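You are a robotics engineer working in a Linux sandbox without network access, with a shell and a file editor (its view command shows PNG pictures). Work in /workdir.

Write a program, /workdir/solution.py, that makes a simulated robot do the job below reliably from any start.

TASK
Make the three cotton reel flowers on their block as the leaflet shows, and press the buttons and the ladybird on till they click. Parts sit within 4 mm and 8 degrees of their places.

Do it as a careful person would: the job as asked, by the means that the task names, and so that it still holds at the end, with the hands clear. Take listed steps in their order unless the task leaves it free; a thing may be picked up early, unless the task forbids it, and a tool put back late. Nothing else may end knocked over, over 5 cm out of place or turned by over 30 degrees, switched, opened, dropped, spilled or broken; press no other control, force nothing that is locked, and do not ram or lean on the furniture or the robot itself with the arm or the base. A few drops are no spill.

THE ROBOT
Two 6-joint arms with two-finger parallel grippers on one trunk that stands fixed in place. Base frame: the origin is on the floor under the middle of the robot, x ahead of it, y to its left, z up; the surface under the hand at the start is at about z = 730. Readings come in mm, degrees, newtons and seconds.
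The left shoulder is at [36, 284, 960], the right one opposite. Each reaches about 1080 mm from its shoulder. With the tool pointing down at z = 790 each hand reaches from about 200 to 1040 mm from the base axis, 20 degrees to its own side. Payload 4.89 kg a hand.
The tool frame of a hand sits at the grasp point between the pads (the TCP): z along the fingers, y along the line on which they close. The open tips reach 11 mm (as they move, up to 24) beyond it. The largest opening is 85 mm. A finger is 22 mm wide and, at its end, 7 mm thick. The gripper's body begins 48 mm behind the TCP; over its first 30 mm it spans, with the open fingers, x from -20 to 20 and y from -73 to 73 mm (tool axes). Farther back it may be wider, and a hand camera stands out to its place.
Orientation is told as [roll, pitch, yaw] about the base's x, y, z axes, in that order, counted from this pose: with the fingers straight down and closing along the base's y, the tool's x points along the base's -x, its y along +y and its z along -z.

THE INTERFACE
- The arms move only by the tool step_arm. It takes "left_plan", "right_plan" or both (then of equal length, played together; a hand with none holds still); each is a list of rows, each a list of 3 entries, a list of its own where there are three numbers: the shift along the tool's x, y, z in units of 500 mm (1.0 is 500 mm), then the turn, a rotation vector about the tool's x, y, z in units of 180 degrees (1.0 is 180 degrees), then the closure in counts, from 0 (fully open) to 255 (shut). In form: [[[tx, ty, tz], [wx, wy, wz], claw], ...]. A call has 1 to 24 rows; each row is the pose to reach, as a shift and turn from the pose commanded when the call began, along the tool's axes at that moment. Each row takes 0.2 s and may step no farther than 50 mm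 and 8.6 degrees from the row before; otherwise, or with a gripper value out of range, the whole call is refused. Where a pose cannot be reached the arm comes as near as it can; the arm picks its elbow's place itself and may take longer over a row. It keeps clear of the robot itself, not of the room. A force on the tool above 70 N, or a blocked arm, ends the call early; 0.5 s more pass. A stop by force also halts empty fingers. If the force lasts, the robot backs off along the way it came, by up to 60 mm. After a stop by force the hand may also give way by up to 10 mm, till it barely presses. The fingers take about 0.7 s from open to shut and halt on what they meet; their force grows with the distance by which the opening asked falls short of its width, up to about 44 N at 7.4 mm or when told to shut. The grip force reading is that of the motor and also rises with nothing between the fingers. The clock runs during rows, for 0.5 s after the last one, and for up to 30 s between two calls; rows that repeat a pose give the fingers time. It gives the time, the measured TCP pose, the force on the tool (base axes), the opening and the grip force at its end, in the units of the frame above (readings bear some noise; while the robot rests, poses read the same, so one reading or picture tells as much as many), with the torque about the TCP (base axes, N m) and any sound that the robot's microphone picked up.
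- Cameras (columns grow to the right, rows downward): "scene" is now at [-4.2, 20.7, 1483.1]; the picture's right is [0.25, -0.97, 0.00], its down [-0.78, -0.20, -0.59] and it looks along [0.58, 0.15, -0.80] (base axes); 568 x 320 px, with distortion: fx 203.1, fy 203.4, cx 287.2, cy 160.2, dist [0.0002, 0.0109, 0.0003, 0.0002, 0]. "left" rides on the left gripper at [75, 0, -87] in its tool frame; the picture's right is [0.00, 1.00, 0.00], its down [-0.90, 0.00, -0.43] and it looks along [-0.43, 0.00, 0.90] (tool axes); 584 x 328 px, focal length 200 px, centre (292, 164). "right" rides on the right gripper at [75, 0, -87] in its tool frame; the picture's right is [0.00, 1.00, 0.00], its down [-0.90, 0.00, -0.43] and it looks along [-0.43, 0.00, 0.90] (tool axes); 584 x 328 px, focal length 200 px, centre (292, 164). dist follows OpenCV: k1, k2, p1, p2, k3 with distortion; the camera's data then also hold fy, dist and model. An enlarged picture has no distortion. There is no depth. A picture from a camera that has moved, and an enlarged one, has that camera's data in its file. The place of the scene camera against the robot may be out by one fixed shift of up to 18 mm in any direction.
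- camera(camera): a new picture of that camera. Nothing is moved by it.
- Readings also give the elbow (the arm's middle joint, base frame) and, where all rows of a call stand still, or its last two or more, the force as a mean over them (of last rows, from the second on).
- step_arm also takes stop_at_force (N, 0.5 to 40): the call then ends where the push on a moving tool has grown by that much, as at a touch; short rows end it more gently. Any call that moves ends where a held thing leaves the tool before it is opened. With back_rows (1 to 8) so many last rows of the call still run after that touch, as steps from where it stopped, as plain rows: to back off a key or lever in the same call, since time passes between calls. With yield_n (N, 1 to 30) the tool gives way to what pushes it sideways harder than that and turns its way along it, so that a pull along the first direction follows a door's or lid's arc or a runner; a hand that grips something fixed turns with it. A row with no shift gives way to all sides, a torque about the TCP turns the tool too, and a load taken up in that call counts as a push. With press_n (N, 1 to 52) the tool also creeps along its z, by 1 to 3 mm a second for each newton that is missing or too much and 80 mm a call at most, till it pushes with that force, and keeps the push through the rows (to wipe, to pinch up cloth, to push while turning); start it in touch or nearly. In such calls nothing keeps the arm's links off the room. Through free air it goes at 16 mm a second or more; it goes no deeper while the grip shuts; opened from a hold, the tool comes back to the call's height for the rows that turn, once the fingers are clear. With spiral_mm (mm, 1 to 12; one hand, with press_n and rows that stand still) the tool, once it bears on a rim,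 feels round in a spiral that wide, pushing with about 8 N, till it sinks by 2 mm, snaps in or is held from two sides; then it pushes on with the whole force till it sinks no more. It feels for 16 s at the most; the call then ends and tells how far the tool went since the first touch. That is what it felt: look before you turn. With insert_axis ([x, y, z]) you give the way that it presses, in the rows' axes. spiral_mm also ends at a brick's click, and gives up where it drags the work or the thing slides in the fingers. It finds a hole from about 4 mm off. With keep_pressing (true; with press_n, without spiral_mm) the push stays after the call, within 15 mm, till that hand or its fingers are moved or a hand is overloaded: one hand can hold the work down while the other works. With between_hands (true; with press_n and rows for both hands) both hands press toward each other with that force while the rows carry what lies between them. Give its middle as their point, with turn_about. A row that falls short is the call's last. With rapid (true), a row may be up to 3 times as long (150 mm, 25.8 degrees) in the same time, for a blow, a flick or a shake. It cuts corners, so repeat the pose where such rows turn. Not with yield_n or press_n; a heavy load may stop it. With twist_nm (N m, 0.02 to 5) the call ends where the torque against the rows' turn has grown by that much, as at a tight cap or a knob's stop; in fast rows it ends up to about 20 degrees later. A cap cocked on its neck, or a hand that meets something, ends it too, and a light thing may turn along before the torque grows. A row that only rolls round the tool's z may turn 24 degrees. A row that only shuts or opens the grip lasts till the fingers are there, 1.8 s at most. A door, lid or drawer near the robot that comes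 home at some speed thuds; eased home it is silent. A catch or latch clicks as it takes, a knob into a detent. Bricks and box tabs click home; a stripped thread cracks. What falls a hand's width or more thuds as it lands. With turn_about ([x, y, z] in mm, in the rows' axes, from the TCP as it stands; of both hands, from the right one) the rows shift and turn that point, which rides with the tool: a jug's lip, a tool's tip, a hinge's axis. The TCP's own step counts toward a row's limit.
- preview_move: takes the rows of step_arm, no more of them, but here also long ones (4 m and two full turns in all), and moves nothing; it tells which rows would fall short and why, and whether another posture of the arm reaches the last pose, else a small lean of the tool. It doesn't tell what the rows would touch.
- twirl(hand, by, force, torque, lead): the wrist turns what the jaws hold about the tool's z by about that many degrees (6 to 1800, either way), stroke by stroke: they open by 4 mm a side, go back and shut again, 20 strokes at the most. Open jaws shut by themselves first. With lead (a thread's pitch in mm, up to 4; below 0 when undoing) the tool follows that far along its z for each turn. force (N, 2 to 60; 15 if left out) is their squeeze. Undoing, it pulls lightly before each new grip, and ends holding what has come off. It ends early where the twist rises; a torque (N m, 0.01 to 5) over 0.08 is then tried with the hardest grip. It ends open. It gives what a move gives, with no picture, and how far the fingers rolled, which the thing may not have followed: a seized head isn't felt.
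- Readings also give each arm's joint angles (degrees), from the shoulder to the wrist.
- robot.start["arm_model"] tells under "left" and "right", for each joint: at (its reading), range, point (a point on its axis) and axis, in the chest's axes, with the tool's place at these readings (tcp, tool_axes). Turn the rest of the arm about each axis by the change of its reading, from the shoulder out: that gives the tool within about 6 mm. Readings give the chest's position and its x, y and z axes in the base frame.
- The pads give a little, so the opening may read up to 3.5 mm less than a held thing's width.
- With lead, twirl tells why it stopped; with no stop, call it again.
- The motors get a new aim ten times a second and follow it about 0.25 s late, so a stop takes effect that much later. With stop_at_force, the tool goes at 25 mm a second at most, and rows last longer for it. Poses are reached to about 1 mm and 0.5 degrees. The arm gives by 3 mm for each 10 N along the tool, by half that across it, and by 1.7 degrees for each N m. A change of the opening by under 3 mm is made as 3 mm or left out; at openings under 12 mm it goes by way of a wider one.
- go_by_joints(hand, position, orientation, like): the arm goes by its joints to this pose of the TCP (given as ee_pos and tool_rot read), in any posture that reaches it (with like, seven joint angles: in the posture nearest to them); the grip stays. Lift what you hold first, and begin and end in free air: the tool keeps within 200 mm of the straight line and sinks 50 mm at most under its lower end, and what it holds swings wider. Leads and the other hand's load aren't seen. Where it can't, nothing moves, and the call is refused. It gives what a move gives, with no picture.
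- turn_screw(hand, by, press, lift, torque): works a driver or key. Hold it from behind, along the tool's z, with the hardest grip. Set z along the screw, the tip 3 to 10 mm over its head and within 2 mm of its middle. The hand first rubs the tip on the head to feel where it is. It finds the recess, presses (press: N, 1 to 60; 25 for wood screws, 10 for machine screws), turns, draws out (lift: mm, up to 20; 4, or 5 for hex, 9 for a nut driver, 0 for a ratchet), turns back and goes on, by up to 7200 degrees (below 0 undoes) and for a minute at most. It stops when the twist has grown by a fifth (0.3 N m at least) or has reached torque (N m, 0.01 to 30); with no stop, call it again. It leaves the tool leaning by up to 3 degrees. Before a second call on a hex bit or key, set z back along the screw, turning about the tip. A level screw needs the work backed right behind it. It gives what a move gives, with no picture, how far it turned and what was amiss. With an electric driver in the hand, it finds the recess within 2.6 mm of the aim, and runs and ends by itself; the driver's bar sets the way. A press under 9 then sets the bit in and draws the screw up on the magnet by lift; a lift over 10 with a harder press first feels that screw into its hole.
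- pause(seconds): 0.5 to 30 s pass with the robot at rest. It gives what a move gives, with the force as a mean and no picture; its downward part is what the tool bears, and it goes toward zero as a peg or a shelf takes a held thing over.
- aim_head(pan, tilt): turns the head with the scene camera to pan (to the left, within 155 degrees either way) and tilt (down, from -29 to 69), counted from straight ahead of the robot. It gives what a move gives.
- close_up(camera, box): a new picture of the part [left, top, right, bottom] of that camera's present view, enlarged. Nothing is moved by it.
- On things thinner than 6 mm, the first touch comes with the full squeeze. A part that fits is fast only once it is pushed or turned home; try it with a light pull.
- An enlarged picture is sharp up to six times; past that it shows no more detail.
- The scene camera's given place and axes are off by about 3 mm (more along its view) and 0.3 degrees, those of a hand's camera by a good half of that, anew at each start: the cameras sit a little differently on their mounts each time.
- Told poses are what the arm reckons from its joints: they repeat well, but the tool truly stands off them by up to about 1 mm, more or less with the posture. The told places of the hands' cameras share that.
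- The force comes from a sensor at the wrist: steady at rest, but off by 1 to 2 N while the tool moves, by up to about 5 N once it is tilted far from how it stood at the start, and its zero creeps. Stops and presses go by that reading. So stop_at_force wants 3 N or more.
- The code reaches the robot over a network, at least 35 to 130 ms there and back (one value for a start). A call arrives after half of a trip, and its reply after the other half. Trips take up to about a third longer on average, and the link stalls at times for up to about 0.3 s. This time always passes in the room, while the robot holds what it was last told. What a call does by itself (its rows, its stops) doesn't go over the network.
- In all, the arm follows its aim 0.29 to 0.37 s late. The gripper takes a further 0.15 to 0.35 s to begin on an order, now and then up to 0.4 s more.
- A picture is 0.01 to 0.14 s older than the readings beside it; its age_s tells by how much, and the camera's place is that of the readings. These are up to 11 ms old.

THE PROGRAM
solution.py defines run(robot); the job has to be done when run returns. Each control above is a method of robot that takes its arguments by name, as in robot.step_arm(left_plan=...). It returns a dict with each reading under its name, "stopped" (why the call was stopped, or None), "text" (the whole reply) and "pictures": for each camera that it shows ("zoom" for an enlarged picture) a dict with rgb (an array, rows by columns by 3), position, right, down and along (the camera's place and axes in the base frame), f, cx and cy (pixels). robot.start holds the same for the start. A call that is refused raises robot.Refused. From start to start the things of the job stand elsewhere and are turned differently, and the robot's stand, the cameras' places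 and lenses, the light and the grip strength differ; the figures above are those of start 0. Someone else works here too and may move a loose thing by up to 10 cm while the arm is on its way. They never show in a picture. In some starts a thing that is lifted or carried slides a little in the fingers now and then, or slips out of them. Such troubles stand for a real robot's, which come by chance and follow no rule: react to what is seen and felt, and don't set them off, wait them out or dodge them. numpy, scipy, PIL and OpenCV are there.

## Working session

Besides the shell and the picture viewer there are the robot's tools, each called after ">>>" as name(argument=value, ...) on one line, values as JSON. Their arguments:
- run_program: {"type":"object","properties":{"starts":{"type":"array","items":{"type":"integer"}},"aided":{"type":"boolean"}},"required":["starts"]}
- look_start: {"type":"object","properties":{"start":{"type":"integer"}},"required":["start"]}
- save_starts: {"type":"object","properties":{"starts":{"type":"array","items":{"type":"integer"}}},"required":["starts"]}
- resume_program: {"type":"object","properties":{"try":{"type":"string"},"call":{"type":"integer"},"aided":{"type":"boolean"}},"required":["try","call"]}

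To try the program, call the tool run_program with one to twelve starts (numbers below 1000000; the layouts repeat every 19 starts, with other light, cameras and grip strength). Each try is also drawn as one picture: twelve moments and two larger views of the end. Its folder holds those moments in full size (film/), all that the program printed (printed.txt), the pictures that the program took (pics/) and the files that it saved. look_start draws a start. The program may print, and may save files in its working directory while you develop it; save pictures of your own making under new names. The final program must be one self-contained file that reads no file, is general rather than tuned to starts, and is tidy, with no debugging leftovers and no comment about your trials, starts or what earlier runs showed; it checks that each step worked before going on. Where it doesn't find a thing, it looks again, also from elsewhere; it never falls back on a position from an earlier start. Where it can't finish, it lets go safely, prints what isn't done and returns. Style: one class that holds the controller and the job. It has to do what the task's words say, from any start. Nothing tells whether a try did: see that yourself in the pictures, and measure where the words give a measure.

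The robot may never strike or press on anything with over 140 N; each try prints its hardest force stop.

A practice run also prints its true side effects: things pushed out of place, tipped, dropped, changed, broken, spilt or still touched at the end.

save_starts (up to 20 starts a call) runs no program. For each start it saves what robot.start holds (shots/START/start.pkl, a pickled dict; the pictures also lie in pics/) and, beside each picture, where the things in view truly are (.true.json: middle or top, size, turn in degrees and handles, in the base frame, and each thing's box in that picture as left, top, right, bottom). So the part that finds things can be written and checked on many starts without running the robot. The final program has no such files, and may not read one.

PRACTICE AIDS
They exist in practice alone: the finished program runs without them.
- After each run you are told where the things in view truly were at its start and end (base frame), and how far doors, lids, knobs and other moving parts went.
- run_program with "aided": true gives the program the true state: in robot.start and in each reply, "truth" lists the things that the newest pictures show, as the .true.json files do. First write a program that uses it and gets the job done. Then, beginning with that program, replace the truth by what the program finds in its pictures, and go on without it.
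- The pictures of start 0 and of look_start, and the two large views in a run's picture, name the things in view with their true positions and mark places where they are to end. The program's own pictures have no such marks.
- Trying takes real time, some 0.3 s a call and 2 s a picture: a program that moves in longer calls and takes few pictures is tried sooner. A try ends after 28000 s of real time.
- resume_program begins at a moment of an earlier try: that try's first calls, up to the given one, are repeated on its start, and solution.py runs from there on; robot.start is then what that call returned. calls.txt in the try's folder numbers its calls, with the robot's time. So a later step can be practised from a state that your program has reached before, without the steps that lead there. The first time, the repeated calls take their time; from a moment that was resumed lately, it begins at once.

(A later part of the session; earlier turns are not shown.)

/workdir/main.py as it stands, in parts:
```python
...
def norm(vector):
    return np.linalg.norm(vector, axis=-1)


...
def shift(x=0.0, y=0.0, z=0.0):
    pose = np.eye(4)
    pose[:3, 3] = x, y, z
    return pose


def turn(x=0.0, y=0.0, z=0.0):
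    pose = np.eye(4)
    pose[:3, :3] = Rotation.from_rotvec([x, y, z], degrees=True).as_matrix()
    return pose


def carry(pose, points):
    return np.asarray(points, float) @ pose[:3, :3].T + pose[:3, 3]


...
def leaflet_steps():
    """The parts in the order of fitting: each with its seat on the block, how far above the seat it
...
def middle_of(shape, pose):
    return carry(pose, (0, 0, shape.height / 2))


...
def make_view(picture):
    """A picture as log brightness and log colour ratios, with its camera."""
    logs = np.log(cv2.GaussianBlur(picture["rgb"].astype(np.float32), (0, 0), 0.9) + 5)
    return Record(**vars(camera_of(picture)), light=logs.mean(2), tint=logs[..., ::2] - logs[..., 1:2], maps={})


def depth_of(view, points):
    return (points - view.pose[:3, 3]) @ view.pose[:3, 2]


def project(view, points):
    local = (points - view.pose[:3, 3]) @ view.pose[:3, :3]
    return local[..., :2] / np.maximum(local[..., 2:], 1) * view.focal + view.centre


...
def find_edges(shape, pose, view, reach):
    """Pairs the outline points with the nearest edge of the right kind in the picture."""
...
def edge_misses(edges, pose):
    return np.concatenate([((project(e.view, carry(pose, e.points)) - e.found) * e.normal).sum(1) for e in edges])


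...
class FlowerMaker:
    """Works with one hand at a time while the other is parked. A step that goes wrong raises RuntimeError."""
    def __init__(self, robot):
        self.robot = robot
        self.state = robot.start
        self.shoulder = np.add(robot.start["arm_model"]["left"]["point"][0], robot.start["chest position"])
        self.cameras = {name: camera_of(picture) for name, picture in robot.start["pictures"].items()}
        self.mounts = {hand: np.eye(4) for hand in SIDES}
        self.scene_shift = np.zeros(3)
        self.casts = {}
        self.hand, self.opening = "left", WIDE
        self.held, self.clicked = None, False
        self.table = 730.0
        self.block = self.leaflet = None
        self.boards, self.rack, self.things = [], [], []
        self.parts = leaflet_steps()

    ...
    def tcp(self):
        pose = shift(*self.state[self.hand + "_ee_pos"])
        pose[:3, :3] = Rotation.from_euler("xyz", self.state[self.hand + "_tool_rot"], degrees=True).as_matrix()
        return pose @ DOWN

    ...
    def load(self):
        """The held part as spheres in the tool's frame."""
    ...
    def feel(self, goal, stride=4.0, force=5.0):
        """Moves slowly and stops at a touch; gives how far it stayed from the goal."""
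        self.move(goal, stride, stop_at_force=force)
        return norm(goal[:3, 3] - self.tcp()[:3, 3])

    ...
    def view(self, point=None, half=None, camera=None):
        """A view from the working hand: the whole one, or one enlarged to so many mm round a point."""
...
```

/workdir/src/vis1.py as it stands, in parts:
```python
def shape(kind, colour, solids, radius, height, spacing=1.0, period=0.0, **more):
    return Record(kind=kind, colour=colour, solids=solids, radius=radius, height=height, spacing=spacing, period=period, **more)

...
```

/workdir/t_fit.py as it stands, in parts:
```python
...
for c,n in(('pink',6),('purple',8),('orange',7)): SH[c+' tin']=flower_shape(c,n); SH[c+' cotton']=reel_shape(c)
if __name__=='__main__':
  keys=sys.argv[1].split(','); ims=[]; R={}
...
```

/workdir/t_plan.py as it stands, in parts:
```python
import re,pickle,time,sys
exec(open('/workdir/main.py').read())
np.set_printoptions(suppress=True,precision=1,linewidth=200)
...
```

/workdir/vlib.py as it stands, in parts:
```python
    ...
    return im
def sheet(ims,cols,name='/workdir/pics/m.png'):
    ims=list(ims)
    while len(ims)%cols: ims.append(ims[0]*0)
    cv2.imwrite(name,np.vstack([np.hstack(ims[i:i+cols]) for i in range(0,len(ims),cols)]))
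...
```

```bash
cd /workdir && sed -n 1,175p runs/013_start0/log.txt | cut -c1-210
```

```text
> prepare #0 left
  > survey #3 right
    = [9]
    block <P [458.3 206.2 766. ] t0.0 y36.7> leaflet <P [640.3 214.2 730. ] t0.0 y0.3> shift [0. 0. 0.] table 730.0
    things pu[ 434 -156]1540 pu[365 514]619 pi[684 -85]1302 pi[390 612]973 re[477  29]487 or[553 -10]1345 or[525 457]758 ye[731 742]35211 ye[ 687 -181]589 ye[ 583 -182]565 ye[377  28]433 gr[597 559]163 gr[595 5
  > calibrate #10 right
    NO ROUTE <T [458.3 206.2 876. ] t0.0 y100.0>
    NO ROUTE <T [458.3 206.2 876. ] t0.0 y60.0>
    NO ROUTE <T [458.3 206.2 936. ] t0.0 y100.0>
    NO ROUTE <T [458.3 206.2 936. ] t0.0 y60.0>
    NO ROUTE <T [458.3 206.2 876. ] t0.0 y-100.0>
    NO ROUTE <T [458.3 206.2 876. ] t0.0 y-60.0>
    NO ROUTE <T [458.3 206.2 936. ] t0.0 y-100.0>
    NO ROUTE <T [458.3 206.2 936. ] t0.0 y-60.0>
    NO ROUTE <T [435.1 166.  865.7] t25.0 y-120.0>
    NO ROUTE <T [472.7 162.  865.7] t25.0 y-72.0>
    NO ROUTE <T [422.4 144.  920.1] t25.0 y-120.0>
    NO ROUTE <T [480.5 137.9 920.1] t25.0 y-72.0>
    = True
  NO ROUTE <T [ 300. -290. 1400.] t0.0 y0.0>
  #20 {} [481.1, 245.6, 914.1] F [-0.5, -0.5, -0.1] op 85.0  ['right hand out of reach, approached as far as the arm can: row 2 (row 2: joint 3 at its end (1 is at the shoulder); short by 25.0 mm and 0.0 degree
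  > calibrate #22 left
    PREVIEW left hand would fall short: row 12, 13, 14 (row 12: joint 6 at its end (1 is at the shoulder); short by 2.0 mm and 87.0 degrees; another posture of the arm reaches the last pose)
    PREVIEW left hand would fall short: row 13, 14, 15 (row 13: joint 6 at its end (1 is at the shoulder); short by 8.0 mm and 87.0 degrees; another posture of the arm reaches the last pose)
    NO ROUTE <T [452.3 191.8 876.2] t0.0 y100.0>
    = True
  > survey #43 left
    = [9]
    block <P [452.1 191.6 766.3] t0.0 y36.8> leaflet <P [640.3 214.2 730.3] t0.0 y0.3> shift [0. 0. 0.] table 730.3
    things pu[ 433 -156]1506 pu[364 514]617 pi[684 -84]1298 pi[390 611]975 re[477  29]494 or[553 -10]1363 or[525 457]741 ye[731 742]35200 ye[ 687 -181]593 ye[ 583 -181]574 ye[377  28]435 gr[596 559]164 gr[595 4
  - align_scene [9] = None
  > survey #49 left
    = [9]
    block <P [452.1 191.6 766.3] t0.0 y36.8> leaflet <P [632.3 199.5 730.3] t0.0 y0.0> shift [ -1.4 -12.5  -7.3] table 730.3
    things pu[ 427 -167]1501 pu[360 496]615 pi[676 -96]1282 pi[385 593]955 re[471  16]489 or[546 -22]1343 or[518 441]740 ye[722 722]34504 ye[ 679 -192]569 ye[ 576 -192]558 ye[372  16]437 gr[588 541]162 gr[588 4
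> fit ladybird #53 left
  > locate ladybird #53 left
    > examine ladybird [471.1  16.2 744.3] #53 left
      - search ladybird [3] [471.1  16.2 744.3] = (<P [473.2  16.2 738.7] t0.4 y38.2> 0.71)
      ~ refine ladybird [21, 22, 23] by [ 0. -0. -0.] [-0.  -0.   0.1] share 0.92 err [0.  0.1 0.9] tilt 0.0/0 yaw 0.2
      = <P [473.1  16.2 738.7] t0.0 y38.2>
    = <P [473.1  16.2 738.7] t0.0 y38.2>
  > pick ladybird <T [473.1  16.2 764.6] t0.0 y92.2> #62 right
    ~ refine ladybird [24] by [-0.2 -0.1 -0. ] [ 0. -0. -0.] share 0.86 err [-0.2 -0.   0.9] tilt 0.0/0 yaw 0.2
    - feel <T [472.9  16.1 764.6] t0.0 y92.1> = 0.38
    - feel <T [472.9  16.3 800. ] t0.4 y92.3> 5.00 15.00 = 0.73
    = True
  > insert ladybird #69 right
    > find_mouth ladybird #69 right
      - find_block [2] = True
      = [499.1 196.9 772.3]
    > check_grip #78 right
      ~ refine ladybird [27] by [-0.5 -0.1 -0. ] [ 0.  -0.  -0.3] share 0.76 err [ 0.  -0.3  0.3] tilt 0.4/0 yaw 0.0
    > lower ladybird <P [499.1 196.9 766.3] t0.0 y36.7> [499.1 196.9 772.3] #79 right
      - feel <T [499.7 197.2 795. ] t0.4 y91.1> 1.50 4.00 = 0.30
      - feel <T [499.7 197.2 793.6] t0.4 y91.1> 3.00 = 0.82
      #87 {'stop_at_force': 5} [500.1, 197.5, 794.5] F [0.3, 0.3, 2.2] op 24.8 stopped in row 2 (right hand): the force on the tool changed []
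      - feel <T [499.7 197.2 790.6] t0.4 y91.1> 4.00 5 = 3.90
      = True
  > press_home #87 right
    #88 {'press_n': 10} [499.6, 197.4, 793.2] F [-1.6, -1.9, 9.6] op 24.8  ['heard: snap']
  > let_go 31.00 #88 right
    - feel <T [499.6 197.4 824.2] t0.4 y91.2> 5.00 10.00 = 4.30
> fit short stem #90 right
  > locate short stem #90 right
    > examine stem [587.9 423.9 807.1] #90 right
      !! MOVED wooden ladybird [499. 196. 798.] [500. 196. 774.] 0
      ~ refine stem [28, 29, 30] by [-0.2  1.  10.9] [  0.2  -0.6 -23.7] share 0.67 err [-0.3  0.1 -0.3] tilt 0.1/0 yaw 0.0
      - trace_stem stem [3] [587.9 423.9 807.1] = (<P [584.7 422.2 743.7] t0.1 y-23.7> 0.67)
      = <P [584.7 422.2 743.7] t0.1 y-23.7>
    = <P [584.7 422.2 743.7] t0.1 y-23.7>
  > pick short stem <T [584.6 422.1 827.9] t0.1 y57.5> #102 left
    ~ refine stem [31] by [-0.  0.  0.] [-0. -0. -0.] share 0.81 err [-0.3  0.2 -0.3] tilt 0.1/0 yaw 0.0
    - feel <T [584.6 422.2 827.9] t0.1 y57.5> = 0.71
    - feel <T [585.2 422.4 897.8] t0.2 y57.5> 5.00 15.00 = 0.54
    = True
  > insert short stem #109 left
    > find_mouth short stem #109 left
      !! MOVED orange cotton reel [521. 444. 758.] [434. 410. 758.] 0
      - find_block [2] = True
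      = [386.6 142.5 766.3]
    > check_grip #119 left
      ~ refine stem [34] by [ 0.2 -0.3  0. ] [ 0.4  0.  -0. ] share 0.85 err [ 0.3  0.5 -0.6] tilt 0.3/0 yaw 0.0
    > lower short stem <P [386.6 142.5 742.3] t0.0 y-98.2> [386.6 142.5 766.3] #120 left
      - feel <T [387.  142.1 838.4] t0.4 y-17.1> 1.50 4.00 = 1.08
      - feel <T [387.  142.1 831.2] t0.4 y-17.1> 3.00 = 0.55
      #128 {'stop_at_force': 5} [386.6, 142.4, 826.0] F [0.8, -0.3, 0.4] op 8.0 stopped in row 3 (left hand): the force on the tool changed  []
      - feel <T [387.  142.1 824.4] t0.4 y-17.1> 4.00 5 = 1.67
      = True
  > let_go 49.00 #128 left
    - feel <T [386.6 142.4 875. ] t0.4 y-16.9> 5.00 10.00 = 0.33
> fit long stem #130 left
  > locate long stem #130 left
    > examine stem [588.1 540.9 835.6] #130 left
      !! MOVED short green stem [387. 142. 842.] [387. 142. 799.] 0
      ~ refine stem [35, 36, 37] by [-0.2 -0.2  6.2] [ -0.2  -0.1 -25.4] share 0.83 err [-0.1  0.3  0.5] tilt 0.2/0 yaw 0.0
      - trace_stem stem [3] [588.1 540.9 835.6] = (<P [584.7 537.9 744. ] t0.2 y-25.4> 0.83)
      = <P [584.7 537.9 744. ] t0.2 y-25.4>
    = <P [584.7 537.9 744. ] t0.2 y-25.4>
  > pick long stem <T [584.9 538.5 883.3] t0.2 y56.5> #139 left
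    ~ refine stem [38] by [ 0.1 -0.  -0. ] [ 0.  0. -0.] share 0.82 err [-0.1  0.2  0.5] tilt 0.2/0 yaw 0.0
    - feel <T [585.  538.4 883.3] t0.2 y56.5> = 0.57
    - feel <T [584.7 539.  953.1] t0.4 y56.5> 5.00 15.00 = 0.73
    = True
  > insert long stem #146 left
    > find_mouth long stem #146 left
      - find_block [2] = True
      = [452.1 191.5 766.3]
    > check_grip #155 left
      ~ refine stem [41] by [ 0.6  0.5 -0. ] [ 0.5 -0.1 -0. ] share 0.69 err [ 0.3 -0.1 -0. ] tilt 0.5/0 yaw 0.0
    > lower long stem <P [452.1 191.5 742.3] t0.0 y-98.3> [452.1 191.5 766.3] #156 left
      - feel <T [452.2 191.3 893.4] t0.6 y-16.4> 1.50 4.00 = 1.25
      - feel <T [452.2 191.3 886.2] t0.6 y-16.4> 3.00 = 0.35
      #164 {'stop_at_force': 5} [452.6, 191.4, 881.2] F [0.5, 0.2, 0.9] op 8.0 stopped in row 3 (left hand): the force on the tool changed  []
      - feel <T [452.2 191.3 879.4] t0.6 y-16.4> 4.00 5 = 1.87
      = True
  > let_go 49.00 #164 left
    - feel <T [452.6 191.4 930.2] t0.5 y-16.4> 5.00 10.00 = 0.24
> fit medium stem #166 left
  > locate medium stem #166 left
    > examine stem [588.  482.2 821.2] #166 left
      !! MOVED long green stem [452. 192. 869.] [452. 192. 826.] 0
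      ~ refine stem [42, 43, 44] by [-0.2 -0.2  5.6] [-0.1 -0.2 18.8] share 0.81 err [-0.1  0.2  0.4] tilt 0.1/0 yaw 0.0
      - trace_stem stem [3] [588.  482.2 821.2] = (<P [584.8 480.1 743.9] t0.1 y18.8> 0.81)
      = <P [584.8 480.1 743.9] t0.1 y18.8>
    = <P [584.8 480.1 743.9] t0.1 y18.8>
  > pick medium stem <T [584.9 480.3 855.2] t0.1 y41.4> #175 left
    ~ refine stem [45] by [-0.  0. -0.] [ 0.  0. -0.] share 0.74 err [-0.1  0.3  0.4] tilt 0.1/0 yaw 0.0
    - feel <T [584.9 480.4 855.2] t0.1 y41.4> = 0.14
    - feel <T [585.  480.4 925.3] t0.0 y41.4> 5.00 15.00 = 0.58
    = True
  > insert medium stem #182 left
    > find_mouth medium stem #182 left
      - find_block [2] = True
      = [517.8 240.9 766.3]
    > check_grip #191 left
      ~ refine stem [48] by [ 0.2  0.1 -0. ] [ 0.1 -0.3 -0. ] share 0.73 err [0.2 0.  0.2] tilt 0.4/0 yaw 0.0
    > lower medium stem <P [517.8 240.9 742.3] t0.0 y-23.2> [517.8 240.9 766.3] #192 left
      - feel <T [517.7 240.7 865.7] t0.3 y-0.5> 1.50 4.00 = 0.81
      - feel <T [517.7 240.7 858.5] t0.3 y-0.5> 3.00 = 0.36
      #196 {'stop_at_force': 5} [516.9, 241.0, 853.3] F [1.6, -1.1, 0.6] op 8.0 stopped in row 3 (left hand): the force on the tool changed  []
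      - feel <T [517.7 240.7 851.7] t0.3 y-0.5> 4.00 5 = 1.83
      = True
  > let_go 49.00 #196 left
    - feel <T [516.9 241.  902.3] t0.2 y-0.5> 5.00 10.00 = 0.33
> fit pink reel #198 left
  > locate pink reel #198 left
    > examine reel [384.9 592.9 752.3] #198 left
      !! MOVED medium green stem [518. 241. 854.] [518. 241. 813.] 0
      - search reel [3] [384.9 592.9 752.3] = (None 0.00)
    > survey #207 left
      = [7]
      block <P [452.2 191.7 766.3] t0.0 y36.8> leaflet <P [632.4 199.5 730.3] t0.0 y0.0> shift [ -1.4 -12.5  -7.3] table 730.3
      things pu[ 427 -167]1496 pu[360 496]615 pi[676 -96]1273 pi[385 593]955 or[546 -22]1349 or[430 406]647 ye[722 720]35797 ye[ 679 -192]574 ye[ 576 -192]558 ye[372  16]437
    > examine reel [384.9 593.  752.3] #213 left
      - search reel [3] [384.9 593.  752.3] = (None 0.00)
    > examine reel [675.7 -96.2 744.3] #222 left
      - search reel [3] [675.7 -96.2 744.3] = (<P [ 682.9 -115.1  733. ] t91.7 y103.0> 0.11)
    > examine reel [677.9 -87.8 744.3] #238 left
      - search reel [3] [677.9 -87.8 744.3] = (<P [ 706.1 -103.1  729.1] t93.0 y147.9> 0.06)
      - search reel [3] [687.1 -97.1 728. ] = (<P [ 705.9 -102.2  728.1] t88.1 y158.9> 0.06)
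    > examine reel [682.1 -87.7 744.3] #263 left
      - search reel [3] [682.1 -87.7 744.3] = (<P [ 706.5 -102.9  728.8] t92.5 y158.6> 0.07)
    > examine reel [677.5 -98.4 744.3] #277 right
      - search reel [3] [677.5 -98.4 744.3] = (<P [ 706.7 -102.7  729.6] t94.0 y159.6> 0.07)
    > examine reel [684.  -98.3 744.3] #289 right
      - search reel [3] [684.  -98.3 744.3] = (<P [ 706.5 -102.4  728.7] t91.4 y168.7> 0.07)
    > examine reel [ 683.5 -104.3  744.3] #304 right
      - search reel [3] [ 683.5 -104.3  744.3] = (<P [ 706.6 -102.8  729.6] t92.4 y163.1> 0.08)
    > examine reel [385.  589.2 752.3] #318 left
      - search reel [3] [385.  589.2 752.3] = (None 0.00)
    > examine reel [665.7 -62.9 752.3] #327 left
      - search reel [3] [665.7 -62.9 752.3] = (<P [ 692.9 -116.9  727.6] t89.0 y95.9> 0.06)
      - search reel [3] [689.6 -97.1 728. ] = (<P [ 687.9 -102.5  717.5] t19.3 y90.0> 0.07)
> recover #358 left
```

```bash
cd /workdir && sed -n 176,290p runs/013_start0/log.txt | cut -c1-200; tail -1 runs/013_start0/log.txt
cat > dv.py <<'E'
import pickle,glob,sys,time
exec(open('/workdir/main.py').read())
np.set_printoptions(suppress=True,precision=2,linewidth=200)
_C={}
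def meta(run):
    if run not in _C: _C.clear(); _C[run]=pickle.load(open(glob.glob(f'/workdir/runs/{run}*/meta.pkl')[0],'rb'))
    return _C[run]
def V(run,n):
    m=meta(run)[n]; rgb=cv2.imdecode(m['png'],1); v=make_view(dict(m['pic'],rgb=rgb)); v.pose=m['pose']; v.tint-=m['cast']; v.rgb=rgb; v.m=m; return v
def bright(im): return cv2.convertScaleAbs(im,alpha=min(2.5,120/max(np.median(im),1)))
def plain(v,w=420):
    im=np.zeros((328,584,3),np.uint8); a=v.rgb[:328,:584,::-1]; im[:a.shape[0],:a.shape[1]]=a
    im=cv2.resize(im,(w,w*328//584),interpolation=cv2.INTER_AREA); cv2.putText(im,str(v.m['n']),(3,14),0,.5,(0,255,255)); return im
def overlay(shape,pose,view,half=None,size=300,reach=.6):
    e=find_edges(shape,pose,view,reach); P=middle_of(shape,pose); c=project(view,P)
    r=(half or max(shape.radius,shape.height/2)*1.5)*view.focal/depth_of(view,P); k=size/2/r
    im=bright(cv2.warpAffine(view.rgb[...,::-1].copy(),np.array([[k,0,size/2-k*c[0]],[0,k,size/2-k*c[1]]]),(size,size),flags=cv2.INTER_CUBIC))
    if e:
        for p,w,m in zip(project(view,carry(pose,e.points)),e.weight,edge_misses([e],pose)):
            cv2.circle(im,tuple(np.round(((p-c)*k+size/2)*16).astype(int)),16,(0,255,0) if w>.5 and abs(m)<.45 else (255,0,0) if w<=.5 else (0,0,255),-1,shift=4)
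    return im
def sheet(ims,cols,name='/workdir/pics/m.png'):
    ims=list(ims)
    while len(ims)%cols: ims.append(ims[0]*0)
    cv2.imwrite(name,np.vstack([np.hstack(ims[i:i+cols]) for i in range(0,len(ims),cols)]))
PARTS={p.name:p for p in leaflet_steps()}
def truth_pose(v,key,shape,near=None):
    T=[t for t in v.m['truth'] if key in t['name']]; t=min(T,key=lambda t:norm(np.array(t['centre'])-(v.m['point'] if near is None else near)))
    return shift(*t['centre'])@turn(z=t['yaw'])@shift(z=-shape.height/2),t
if __name__=='__main__':
    ns=[int(x) for x in sys.argv[2:]]; sheet([plain(V(sys.argv[1],n)) for n in ns],min(3,len(ns)))
E
python3 dv.py 013_start0 49 50 51
```

```text
  > survey #359 left
    = [7]
    block <P [452.2 191.7 766.3] t0.0 y36.8> leaflet <P [632.4 199.5 730.3] t0.0 y0.0> shift [ -1.4 -12.5  -7.3] table 730.3
    things pu[ 427 -167]1496 pu[360 496]615 pi[676 -96]1275 pi[385 593]957 or[546 -22]1340 or[430 406]652 ye[722 720]35765 ye[ 679 -192]571 ye[ 576 -192]561 ye[372  16]437
> fit pink reel #365 left
  > locate pink reel #365 left
    > examine reel [384.9 593.  752.3] #365 left
      - search reel [3] [384.9 593.  752.3] = (None 0.00)
    > survey #374 left
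      = [7]
      block <P [452.2 191.7 766.3] t0.0 y36.8> leaflet <P [632.4 199.5 730.3] t0.0 y0.0> shift [ -1.4 -12.5  -7.3] table 730.3
      things pu[ 427 -167]1496 pu[360 496]617 pi[676 -96]1278 pi[385 593]955 or[546 -22]1343 or[430 406]645 ye[722 720]35800 ye[ 679 -192]574 ye[ 576 -192]561 ye[372  16]439
    > examine reel [384.9 592.9 752.3] #380 left
      - search reel [3] [384.9 592.9 752.3] = (None 0.00)
    > examine reel [675.7 -96.2 744.3] #389 left
      - search reel [3] [675.7 -96.2 744.3] = (<P [ 682.7 -115.1  732.1] t90.8 y74.7> 0.09)
    > examine reel [677.5 -86.9 744.3] #405 left
      - search reel [3] [677.5 -86.9 744.3] = (<P [ 706.9 -102.7  728.6] t94.0 y168.0> 0.07)
      - search reel [3] [688.  -96.4 727.2] = (<P [ 688.5 -101.8  717.2] t18.8 y81.9> 0.06)
    > examine reel [682.2 -88.1 744.3] #430 left
      - search reel [3] [682.2 -88.1 744.3] = (<P [ 706.7 -102.5  728.5] t93.3 y149.6> 0.07)
    > examine reel [677.8 -98.4 744.3] #444 right
      - search reel [3] [677.8 -98.4 744.3] = (<P [ 706.7 -103.   729.9] t95.0 y155.1> 0.07)
    > examine reel [386.8 564.1 752.3] #453 right
      - search reel [3] [386.8 564.1 752.3] = (<P [385.2 591.2 735.3] t17.9 y96.9> 0.79)
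      - search reel [3] [385.1 597.3 754.4] = (<P [385.  591.2 735.2] t17.7 y94.8> 0.76)
      = <P [385.  591.2 735.2] t17.7 y94.8>
    = <P [385.  591.2 735.2] t17.7 y94.8>
  > pick pink reel <T [387.3 592.9 768.8] t41.1 y-77.5> #473 left
    ~ refine reel [137] by [ 0.4 -0.  -0. ] [ 0.  0. -0.] share 0.95 err [0.4 0.3 0.3] tilt 17.7/18 yaw 0.0
    - feel <T [387.7 592.9 768.8] t41.1 y-77.5> = 0.47
    - feel <T [388.8 608.2 816.3] t41.4 y-77.1> 5.00 15.00 = 0.55
    = True
  > insert pink reel #481 left
    > find_mouth pink reel #481 left
      - find_block [2] = True
      > inspect short stem [2] #490 left
        ~ refine stem [139, 141] by [-0.1  0.3 -0.1] [0.2 0.1 0. ] share 0.74 err [ 0.4 -0.4  0.2] tilt 0.2/0 yaw 0.0
        = (<P [386.2 142.7 742.2] t0.2 y36.8> 0.74)
      = [386.5 142.6 856.2]
    > check_grip #493 left
      ~ refine reel [142] by [ 0.9  1.  -0. ] [-0.  0. -0.] share 0.92 err [ 0.5 -0.4  0.2] tilt 0.4/1 yaw 0.0
    > lower pink reel <P [386.5 142.3 766.3] t0.0 y126.8> [386.5 142.6 856.2] #494 left
      - feel <T [393.  136.2 876.8] t58.4 y-42.8> 1.50 4.00 = 0.51
      - feel <T [393.  135.9 856.8] t58.4 y-42.8> 3.00 = 1.00
      #502 {'stop_at_force': 5} [392.5, 135.7, 798.9] F [1.0, 1.4, 0.1] op 30.4 stopped in row 17 (left hand): the force on the tool changed []
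      - feel <T [393.  135.9 796.8] t58.4 y-42.8> 4.00 5 = 2.21
      = True
  > let_go 115.00 #502 left
    - feel <T [392.5 135.7 913.9] t58.3 y-42.9> 5.00 10.00 = 0.30
> fit purple reel #505 left
  > locate purple reel #505 left
    > examine reel [359.6 496.5 752.3] #505 left
      !! MOVED pink cotton reel [387. 144. 894.] [386. 142. 786.] 0
      - search reel [3] [359.6 496.5 752.3] = (<P [362.1 501.3 738.6] t0.1 y23.1> 0.82)
      ~ refine reel [143, 144, 145] by [-0.  -0.   0.1] [-0.   0.   2.5] share 0.88 err [0.1 0.4 0.7] tilt 0.0/0 yaw 0.0
      = <P [362.1 501.4 738.7] t0.0 y25.7>
    = <P [362.1 501.4 738.7] t0.0 y25.7>
  > pick purple reel <T [368.3 507.8 771.2] t58.0 y46.2> #514 left
    ~ refine reel [146] by [ 0.  -0.1  0. ] [ 0. -0. -0.] share 0.94 err [0.1 0.3 0.7] tilt 0.0/0 yaw 0.0
    - feel <T [368.3 507.7 771.3] t58.0 y46.2> = 0.20
    - feel <T [368.2 507.8 821.2] t57.9 y46.1> 5.00 15.00 = 0.52
    = True
  > insert purple reel #522 left
    > find_mouth purple reel #522 left
      - find_block [2] = True
      > inspect long stem [2] #531 left
        ~ refine stem [148, 150] by [-0.3  0.4 -0.5] [ 0.1  0.2 -0. ] share 0.86 err [-0.1 -0.3  0.3] tilt 0.2/0 yaw 0.0
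        = (<P [451.6 191.6 741.8] t0.2 y36.8> 0.86)
      = [452.2 191.8 910.8]
    > check_grip #534 left
      ~ refine reel [151] by [ 0.1  0.4 -0. ] [ 0.  -0.1 -0. ] share 0.94 err [ 0.1 -0.4  0.5] tilt 0.2/0 yaw 0.0
    > lower purple reel <P [452.3 191.4 766.3] t0.0 y-68.2> [452.2 191.8 910.8] #535 left
      - feel <T [458.2 184.9 931.8] t58.0 y-47.8> 1.50 4.00 = 0.48
      - feel <T [458.3 184.4 911.8] t58.0 y-47.8> 3.00 = 0.26
      #540 {'stop_at_force': 5} [458.2, 184.4, 799.2] F [1.0, 2.2, 0.2] op 30.4 stopped in row 10 (left hand): the force on the tool changed []
      - feel <T [458.3 184.4 796.8] t58.0 y-47.8> 4.00 5 = 2.42
      = True
  > let_go 170.00 #540 left
    - feel <T [458.2 184.4 969.2] t57.9 y-47.5> 5.00 10.00 = 0.24
> fit orange reel #543 left
  > locate orange reel #543 left
    > examine reel [430.3 405.7 752.3] #543 left
      !! MOVED purple cotton reel [452. 192. 949.] [452. 191. 786.] 0
      - search reel [3] [430.3 405.7 752.3] = (<P [433.9 410.3 738.4] t0.1 y5.1> 0.86)
      ~ refine reel [152, 153, 154] by [ 0.  0. -0.] [ 0.   0.  -2.3] share 0.95 err [-0.   0.3  0.4] tilt 0.0/0 yaw 0.0
      = <P [434.  410.3 738.4] t0.0 y2.7>
    = <P [434.  410.3 738.4] t0.0 y2.7>
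  > pick orange reel <T [441.8 414.6 770.9] t58.0 y28.5> #552 left
    ~ refine reel [155] by [-0.1  0.1  0. ] [ 0. -0.  0.] share 1.00 err [-0.2  0.4  0.4] tilt 0.0/0 yaw 0.0
    - feel <T [441.7 414.7 771. ] t58.0 y28.5> = 0.43
    - feel <T [441.5 414.4 820.8] t58.4 y28.7> 5.00 15.00 = 0.36
    = True
  > insert orange reel #560 left
    > find_mouth orange reel #560 left
      - find_block [2] = True
      > inspect medium stem [2] #568 left
        ~ refine stem [157, 159] by [-0.2  0.1 -0.2] [-0.2  0.  -0. ] share 0.82 err [-0.4 -0.   0.6] tilt 0.2/0 yaw 0.0
        = (<P [517.7 240.8 742.1] t0.2 y36.8> 0.82)
      = [517.6 241.1 883.1]
    > check_grip #571 left
      ~ refine reel [160] by [ 0.  -0.1  0. ] [ 0.1 -0.2 -0. ] share 0.95 err [-0.5  0.2  0.7] tilt 0.2/0 yaw 0.0
    > lower orange reel <P [517.8 240.9 766.3] t0.0 y36.8> [517.6 241.1 883.1] #572 left
      - feel <T [521.7 248.8 903.6] t58.6 y62.7> 1.50 4.00 = 0.33
      - feel <T [521.9 248.6 883.6] t58.6 y62.7> 3.00 = 0.71
      #577 {'stop_at_force': 5} [521.7, 249.1, 798.6] F [0.8, -0.7, 0.8] op 31.1 stopped in row 3 (left hand): the force on the tool changed  []
      - feel <T [521.9 248.6 796.6] t58.6 y62.7> 4.00 5 = 2.04
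      = True
  > let_go 142.00 #577 left
    #578 {} [521.6, 249.1, 798.6] F [0.9, -0.8, -0.2] op 42.7  ['heard: thud']
    - feel <T [521.6 249.1 940.6] t58.6 y62.6> 5.00 10.00 = 0.45
> fit pink flower #580 left
  > locate pink flower #580 left
    > examine flower [675.7 -96.2 744.3] #580 left
      !! MOVED short green stem [386. 143. 799.] [280. 266. 744.] 92
END calls 1002 pics 353 clock 1243.3 real 1324
```

View /workdir/pics/m.png

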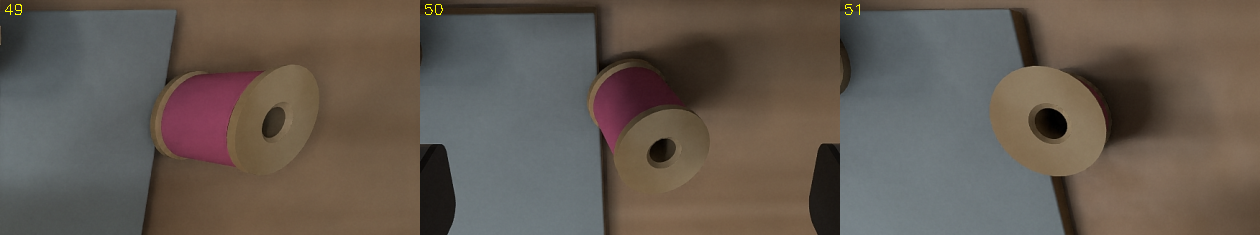

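```bash
cd /workdir && python3 - <<'E'
from dv import *
for m in meta('013_start0')[146:165]:
    print(m['n'],m['call'],m['tcp'][:3,3],[ (t['name'][:8],t['centre'],t['tilt']) for t in m['truth'] if 'short' in t['name'] or 'pink c' in t['name']])
sheet([plain(V('013_start0',n)) for n in (156,158,160)],3)
E
sed -n 568,580p runs/013_start0/calls.txt
```

```text
146 519 [368.1 508.  821.3] [('short gr', [386.0, 143.0, 799.0], 0), ('pink cot', [386.0, 142.0, 786.0], 0)]
147 526 [397.5  89.1 901.5] [('short gr', [386.0, 143.0, 799.0], 0), ('pink cot', [386.0, 142.0, 786.0], 0)]
148 527 [397.5  89.1 901.5] [('short gr', [386.0, 143.0, 799.0], 0), ('pink cot', [386.0, 142.0, 786.0], 0)]
149 530 [544.  121.6 901.1] [('short gr', [386.0, 143.0, 799.0], 0), ('pink cot', [386.0, 142.0, 786.0], 0)]
150 531 [544.  121.6 901.1] [('short gr', [386.0, 143.0, 799.0], 0), ('pink cot', [386.0, 142.0, 786.0], 0)]
151 535 [458.1 184.6 962. ] [('short gr', [386.0, 143.0, 799.0], 0), ('pink cot', [386.0, 142.0, 786.0], 0)]
152 546 [415.5 304.1 822.5] [('short gr', [386.0, 143.0, 799.0], 0), ('pink cot', [386.0, 142.0, 786.0], 0)]
153 549 [532.7 412.  821.8] [('short gr', [386.0, 143.0, 799.0], 0), ('pink cot', [386.0, 142.0, 786.0], 0)]
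154 552 [417.1 419.7 822.2] [('short gr', [386.0, 143.0, 799.0], 0), ('pink cot', [386.0, 142.0, 786.0], 0)]
155 557 [441.8 414.7 821.1] [('short gr', [386.0, 143.0, 799.0], 0), ('pink cot', [386.0, 142.0, 786.0], 0)]
156 563 [438.5 324.9 872.6] [('short gr', [386.0, 143.0, 799.0], 0), ('pink cot', [386.0, 142.0, 786.0], 0)]
157 564 [438.5 324.9 872.6] [('short gr', [386.0, 143.0, 799.0], 0), ('pink cot', [386.0, 142.0, 786.0], 0)]
158 567 [588.4 331.9 872.6] [('short gr', [386.0, 143.0, 799.0], 0), ('pink cot', [386.0, 142.0, 786.0], 0)]
159 568 [588.4 331.9 872.6] [('short gr', [386.0, 143.0, 799.0], 0), ('pink cot', [386.0, 142.0, 786.0], 0)]
160 572 [521.6 248.8 934.1] [('short gr', [386.0, 143.0, 799.0], 0), ('pink cot', [386.0, 142.0, 786.0], 0)]
161 585 [ 576.4 -159.2  853.5] [('short gr', [280.0, 266.0, 744.0], 92), ('pink cot', [308.0, 286.0, 745.0], 90)]
162 588 [676.1 -52.9 854.3] [('short gr', [280.0, 266.0, 744.0], 92), ('pink cot', [308.0, 286.0, 745.0], 90)]
163 591 [ 775.9 -158.8  853.5] [('short gr', [280.0, 266.0, 744.0], 92), ('pink cot', [308.0, 286.0, 745.0], 90)]
164 595 [687.8 -97.6 794.9] [('short gr', [280.0, 266.0, 744.0], 92), ('pink cot', [308.0, 286.0, 745.0], 90)]
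568 718.4 s close_up
569 718.6 s preview_move
570 718.8 s preview_move
571 722.5 s step_arm
572 722.6 s close_up
573 724.5 s step_arm
574 727.5 s step_arm
575 729.9 s step_arm
576 734.6 s step_arm
577 736.0 s step_arm
578 737.8 s step_arm
579 742.6 s step_arm
580 745.4 s step_arm
```

View /workdir/pics/m.png

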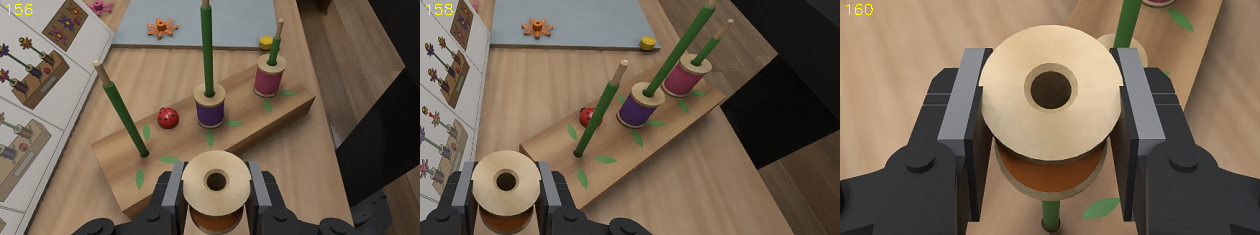

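```bash
cd /workdir && ls runs/013_start0/film; python3 -c "
from PIL import Image
print(Image.open('runs/013_start0/film.png').size)"; grep -n "MOVED" runs/013_start0/log.txt | cut -c1-150; cat runs/013_start0/printed.txt | head -3
```

```text
00_0s.png
01_34s.png
02_91s.png
03_137s.png
04_192s.png
05_300s.png
06_415s.png
07_638s.png
08_750s.png
09_875s.png
10_1079s.png
11_1244s.png
(1280, 1000)
67:      !! MOVED wooden ladybird [499. 196. 798.] [500. 196. 774.] 0
79:      !! MOVED orange cotton reel [521. 444. 758.] [434. 410. 758.] 0
95:      !! MOVED short green stem [387. 142. 842.] [387. 142. 799.] 0
122:      !! MOVED long green stem [452. 192. 869.] [452. 192. 826.] 0
149:      !! MOVED medium green stem [518. 241. 854.] [518. 241. 813.] 0
229:      !! MOVED pink cotton reel [387. 144. 894.] [386. 142. 786.] 0
259:      !! MOVED purple cotton reel [452. 192. 949.] [452. 191. 786.] 0
290:      !! MOVED short green stem [386. 143. 799.] [280. 266. 744.] 92
291:      !! MOVED pink cotton reel [386. 142. 786.] [308. 286. 745.] 90
292:      !! MOVED orange cotton reel [518. 241. 921.] [518. 241. 786.] 0
335:    !! MOVED pink tin flower [ 300. -290. 1377.] [688. -98. 736.] 0
384:    !! MOVED pink tin flower [ 301. -290. 1375.] [688. -97. 736.] 0
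433:    !! MOVED pink tin flower [ 300. -291. 1376.] [689. -96. 736.] 0
482:    !! MOVED pink tin flower [ 300. -291. 1376.] [689. -95. 736.] 0
531:    !! MOVED pink tin flower [ 298. -288. 1378.] [688. -94. 736.] 0
580:    !! MOVED pink tin flower [ 296. -290. 1375.] [689. -94. 736.] 0
pink reel: it was not found
pink flower: its seat was not found
pink flower: its seat was not found
```

View /workdir/runs/013_start0/film.png

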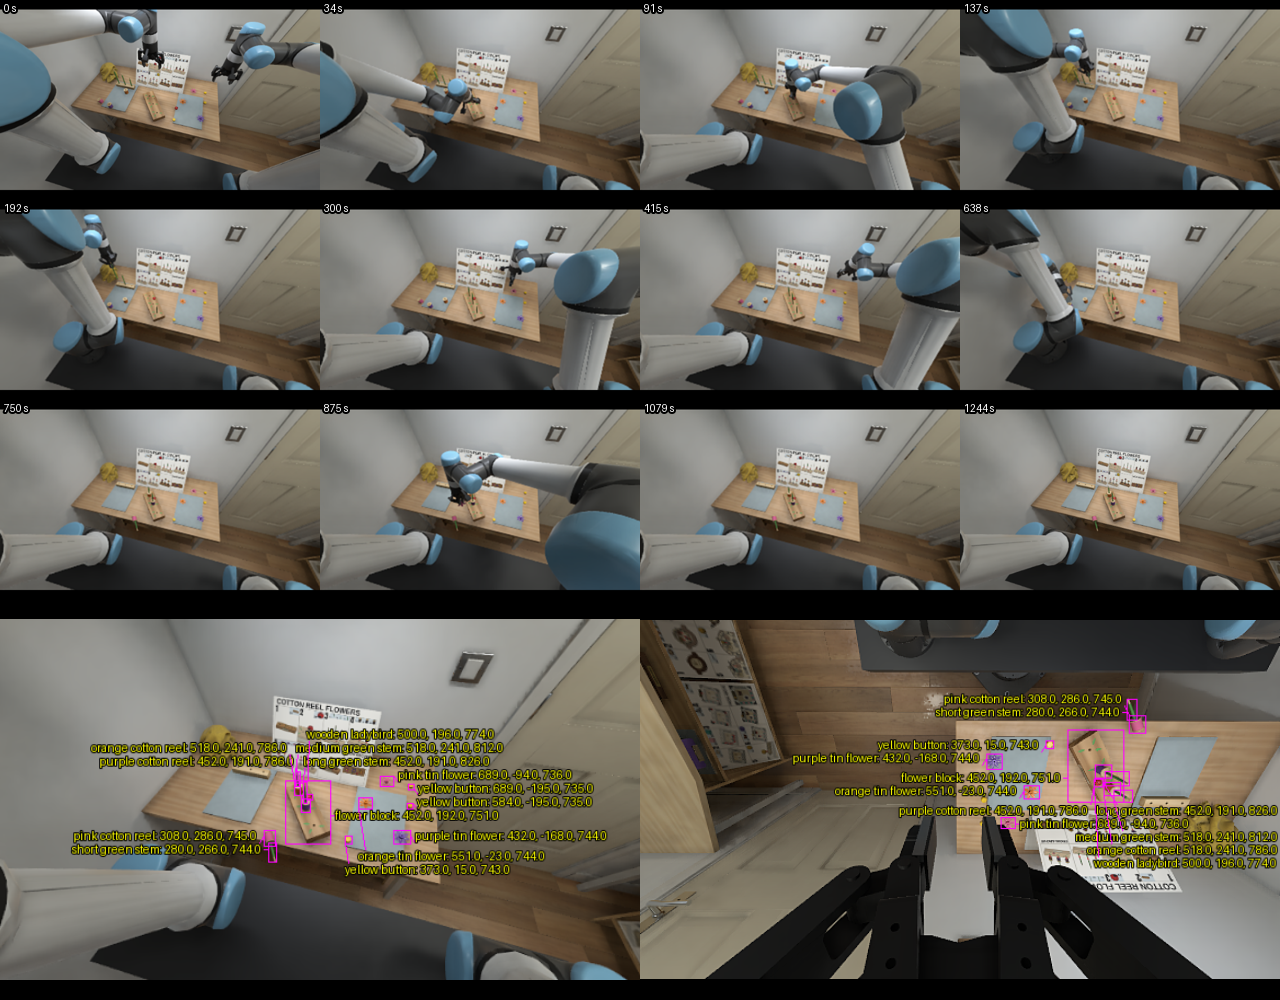

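```bash
cd /workdir && cat main.py > solution.py && cat >> solution.py <<'E'

def run(robot):
    M=FlowerMaker(robot); M.state=robot.pause(seconds=.5); M.opening=0
    def rep(tag):
        r=robot.camera(camera='left'); t=r['truth']+robot.camera(camera='scene')['truth']
        print(tag,M.state['clock'],M.state['left_ee_pos'],{x['name'][:7]:(x['centre'],x['tilt']) for x in t if 'short' in x['name'] or 'pink c' in x['name']},'thud' in M.state['text'])
    rep('a')
    for k in range(7):
        M.feel(shift(z=-19.5)@M.tcp(),4); rep(k)
    for k in range(2):
        M.state=robot.pause(seconds=3); rep('p')
E
grep -n "def __init__" -A8 main.py | head -12; sed -i 's/for name, picture in robot.start\["pictures"\].items()}/for name, picture in robot.start.get("pictures",{}).items() if name!="zoom"}/; s/self.shoulder = np.add.*/self.shoulder = np.array([60,420,960.])/' solution.py
```

```text
634:    def __init__(self, robot):
635-        self.robot = robot
636-        self.state = robot.start
637-        self.shoulder = np.add(robot.start["arm_model"]["left"]["point"][0], robot.start["chest position"])
638-        self.cameras = {name: camera_of(picture) for name, picture in robot.start["pictures"].items()}
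639-        self.mounts = {hand: np.eye(4) for hand in SIDES}
640-        self.scene_shift = np.zeros(3)
641-        self.casts = {}
642-        self.hand, self.opening = "left", WIDE
```

>>> resume_program(try="013_start0", call=571, aided=true)

```text
start 0: the program ran to its end; ended at 747 s after 30 calls; force stops 0; side effects: rf reel c is still touched; picture: runs/014_start0/film.png
truly, at the start (base frame, mm): flower block middle [452.0, 192.0, 751.0], turned 37.0 degrees; short green stem middle [585.0, 422.0, 801.0], turned 90.0 degrees; pink cotton reel middle [385.0, 597.0, 754.0], turned 36.0 degrees; pink tin flower middle [688.0, -98.0, 736.0], turned -139.0 degrees; long green stem middle [585.0, 538.0, 828.0], turned 90.0 degrees; purple cotton reel middle [362.0, 501.0, 758.0], turned -24.0 degrees; purple tin flower middle [432.0, -168.0, 744.0], turned -97.0 degrees; medium green stem middle [585.0, 480.0, 814.0], turned 90.0 degrees; orange cotton reel middle [521.0, 444.0, 758.0], turned 92.0 degrees; orange tin flower middle [551.0, -23.0, 744.0], turned -15.0 degrees; yellow button middle [373.0, 15.0, 743.0], turned -180.0 degrees; yellow button middle [689.0, -195.0, 735.0], turned 102.0 degrees; yellow button middle [584.0, -195.0, 735.0], turned 44.0 degrees; wooden ladybird middle [474.0, 15.0, 745.0], turned 38.0 degrees; petal board middle [490.0, -80.0, 734.0], turned -90.0 degrees; flower leaflet middle [726.0, 200.0, 863.0], turned -90.0 degrees
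truly, at the end (base frame, mm): flower block middle [452.0, 192.0, 751.0], turned 37.0 degrees; short green stem middle [386.0, 143.0, 799.0], turned 16.0 degrees; pink cotton reel middle [386.0, 142.0, 786.0], turned 67.0 degrees; pink tin flower middle [688.0, -98.0, 736.0], turned -139.0 degrees; long green stem middle [452.0, 192.0, 826.0], turned 17.0 degrees; purple cotton reel middle [452.0, 191.0, 786.0], turned -118.0 degrees; purple tin flower middle [432.0, -168.0, 744.0], turned -97.0 degrees; medium green stem middle [518.0, 241.0, 812.0], turned 49.0 degrees; orange cotton reel middle [518.0, 241.0, 786.0], turned 127.0 degrees; orange tin flower middle [551.0, -23.0, 744.0], turned -15.0 degrees; yellow button middle [373.0, 15.0, 743.0], turned -180.0 degrees; yellow button middle [689.0, -195.0, 735.0], turned 102.0 degrees; yellow button middle [584.0, -195.0, 735.0], turned 44.0 degrees; wooden ladybird middle [500.0, 196.0, 774.0], turned 36.0 degrees; flower leaflet middle [726.0, 200.0, 863.0], turned -90.0 degrees; stem board middle [490.0, 480.0, 747.0], turned -90.0 degrees
a 723.6 [521.7, 249.0, 934.1] {'short g': ([386.0, 143.0, 799.0], 0), 'pink co': ([386.0, 142.0, 786.0], 0)} False
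0 725.9 [521.6, 249.0, 914.3] {'short g': ([386.0, 143.0, 799.0], 0), 'pink co': ([386.0, 142.0, 786.0], 0)} False
1 728.0 [521.6, 249.1, 894.9] {'short g': ([386.0, 143.0, 799.0], 0), 'pink co': ([386.0, 142.0, 786.0], 0)} False
2 730.2 [521.9, 249.0, 875.7] {'short g': ([386.0, 143.0, 799.0], 0), 'pink co': ([386.0, 142.0, 786.0], 0)} False
3 732.4 [521.8, 249.0, 855.9] {'short g': ([386.0, 143.0, 799.0], 0), 'pink co': ([386.0, 142.0, 786.0], 0)} False
4 734.6 [522.0, 249.1, 836.4] {'short g': ([386.0, 143.0, 799.0], 0), 'pink co': ([386.0, 142.0, 786.0], 0)} False
5 736.8 [522.0, 248.9, 817.6] {'short g': ([386.0, 143.0, 799.0], 0), 'pink co': ([386.0, 142.0, 786.0], 0)} False
6 739.3 [521.8, 248.9, 798.8] {'short g': ([386.0, 143.0, 799.0], 0), 'pink co': ([386.0, 142.0, 786.0], 0)} False
p 743.1 [521.9, 249.0, 798.8] {'short g': ([386.0, 143.0, 799.0], 0), 'pink co': ([386.0, 142.0, 786.0], 0)} False
p 746.9 [521.9, 249.0, 798.8] {'short g': ([386.0, 143.0, 799.0], 0), 'pink co': ([386.0, 142.0, 786.0], 0)} False
```

```bash
cd /workdir && python3 - <<'E'
s=open('solution.py').read()
i=s.rindex('def run(robot):')
s=s[:i]+'''def run(robot):
    def rep(tag,r):
        t=robot.camera(camera='left')['truth']+robot.camera(camera='scene')['truth']
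        print(tag,r.get('clock'),r.get('left_ee_pos'),{x['name'][:7]:(x['centre'],x['tilt']) for x in t if 'short' in x['name'] or 'pink c' in x['name']},'thud' in r['text'])
    rep('a',robot.start)
    for k in range(5): rep(k,robot.pause(seconds=.5))
'''
open('solution.py','w').write(s)
E
```

```text
(no output)
```

>>> resume_program(try="013_start0", call=577, aided=true)

```text
start 0: the program ran to its end; ended at 743 s after 17 calls; force stops 0; side effects: rf reel c is still touched; picture: runs/015_start0/film.png
truly, at the start (base frame, mm): flower block middle [452.0, 192.0, 751.0], turned 37.0 degrees; short green stem middle [585.0, 422.0, 801.0], turned 90.0 degrees; pink cotton reel middle [385.0, 597.0, 754.0], turned 36.0 degrees; pink tin flower middle [688.0, -98.0, 736.0], turned -139.0 degrees; long green stem middle [585.0, 538.0, 828.0], turned 90.0 degrees; purple cotton reel middle [362.0, 501.0, 758.0], turned -24.0 degrees; purple tin flower middle [432.0, -168.0, 744.0], turned -97.0 degrees; medium green stem middle [585.0, 480.0, 814.0], turned 90.0 degrees; orange cotton reel middle [521.0, 444.0, 758.0], turned 92.0 degrees; orange tin flower middle [551.0, -23.0, 744.0], turned -15.0 degrees; yellow button middle [373.0, 15.0, 743.0], turned -180.0 degrees; yellow button middle [689.0, -195.0, 735.0], turned 102.0 degrees; yellow button middle [584.0, -195.0, 735.0], turned 44.0 degrees; wooden ladybird middle [474.0, 15.0, 745.0], turned 38.0 degrees; petal board middle [490.0, -80.0, 734.0], turned -90.0 degrees; flower leaflet middle [726.0, 200.0, 863.0], turned -90.0 degrees
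truly, at the end (base frame, mm): flower block middle [452.0, 192.0, 751.0], turned 37.0 degrees; short green stem middle [280.0, 266.0, 744.0], turned -54.0 degrees; pink cotton reel middle [308.0, 286.0, 745.0], turned 125.0 degrees; pink tin flower middle [688.0, -98.0, 736.0], turned -139.0 degrees; long green stem middle [452.0, 191.0, 826.0], turned 17.0 degrees; purple cotton reel middle [452.0, 191.0, 786.0], turned -118.0 degrees; purple tin flower middle [432.0, -168.0, 744.0], turned -97.0 degrees; medium green stem middle [518.0, 241.0, 812.0], turned 49.0 degrees; orange cotton reel middle [518.0, 241.0, 786.0], turned 127.0 degrees; orange tin flower middle [551.0, -23.0, 744.0], turned -15.0 degrees; yellow button middle [373.0, 15.0, 743.0], turned -180.0 degrees; yellow button middle [689.0, -195.0, 735.0], turned 102.0 degrees; yellow button middle [584.0, -195.0, 735.0], turned 44.0 degrees; wooden ladybird middle [500.0, 196.0, 774.0], turned 36.0 degrees; flower leaflet middle [726.0, 200.0, 863.0], turned -90.0 degrees; stem board middle [490.0, 480.0, 747.0], turned -90.0 degrees
a 736.0 [521.9, 249.1, 798.8] {'short g': ([315.0, 213.0, 746.0], 90), 'pink co': ([344.0, 232.0, 746.0], 90)} False
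0 737.3 [521.9, 249.1, 798.8] {'short g': ([280.0, 266.0, 744.0], 92), 'pink co': ([308.0, 286.0, 745.0], 90)} False
1 738.6 [521.9, 249.1, 798.8] {'short g': ([280.0, 266.0, 744.0], 92), 'pink co': ([308.0, 286.0, 745.0], 90)} False
2 739.9 [521.9, 249.1, 798.8] {'short g': ([280.0, 266.0, 744.0], 92), 'pink co': ([308.0, 286.0, 745.0], 90)} False
3 741.2 [521.9, 249.1, 798.8] {'short g': ([280.0, 266.0, 744.0], 92), 'pink co': ([308.0, 286.0, 745.0], 90)} False
4 742.5 [521.9, 249.1, 798.8] {'short g': ([280.0, 266.0, 744.0], 92), 'pink co': ([308.0, 286.0, 745.0], 90)} False
```

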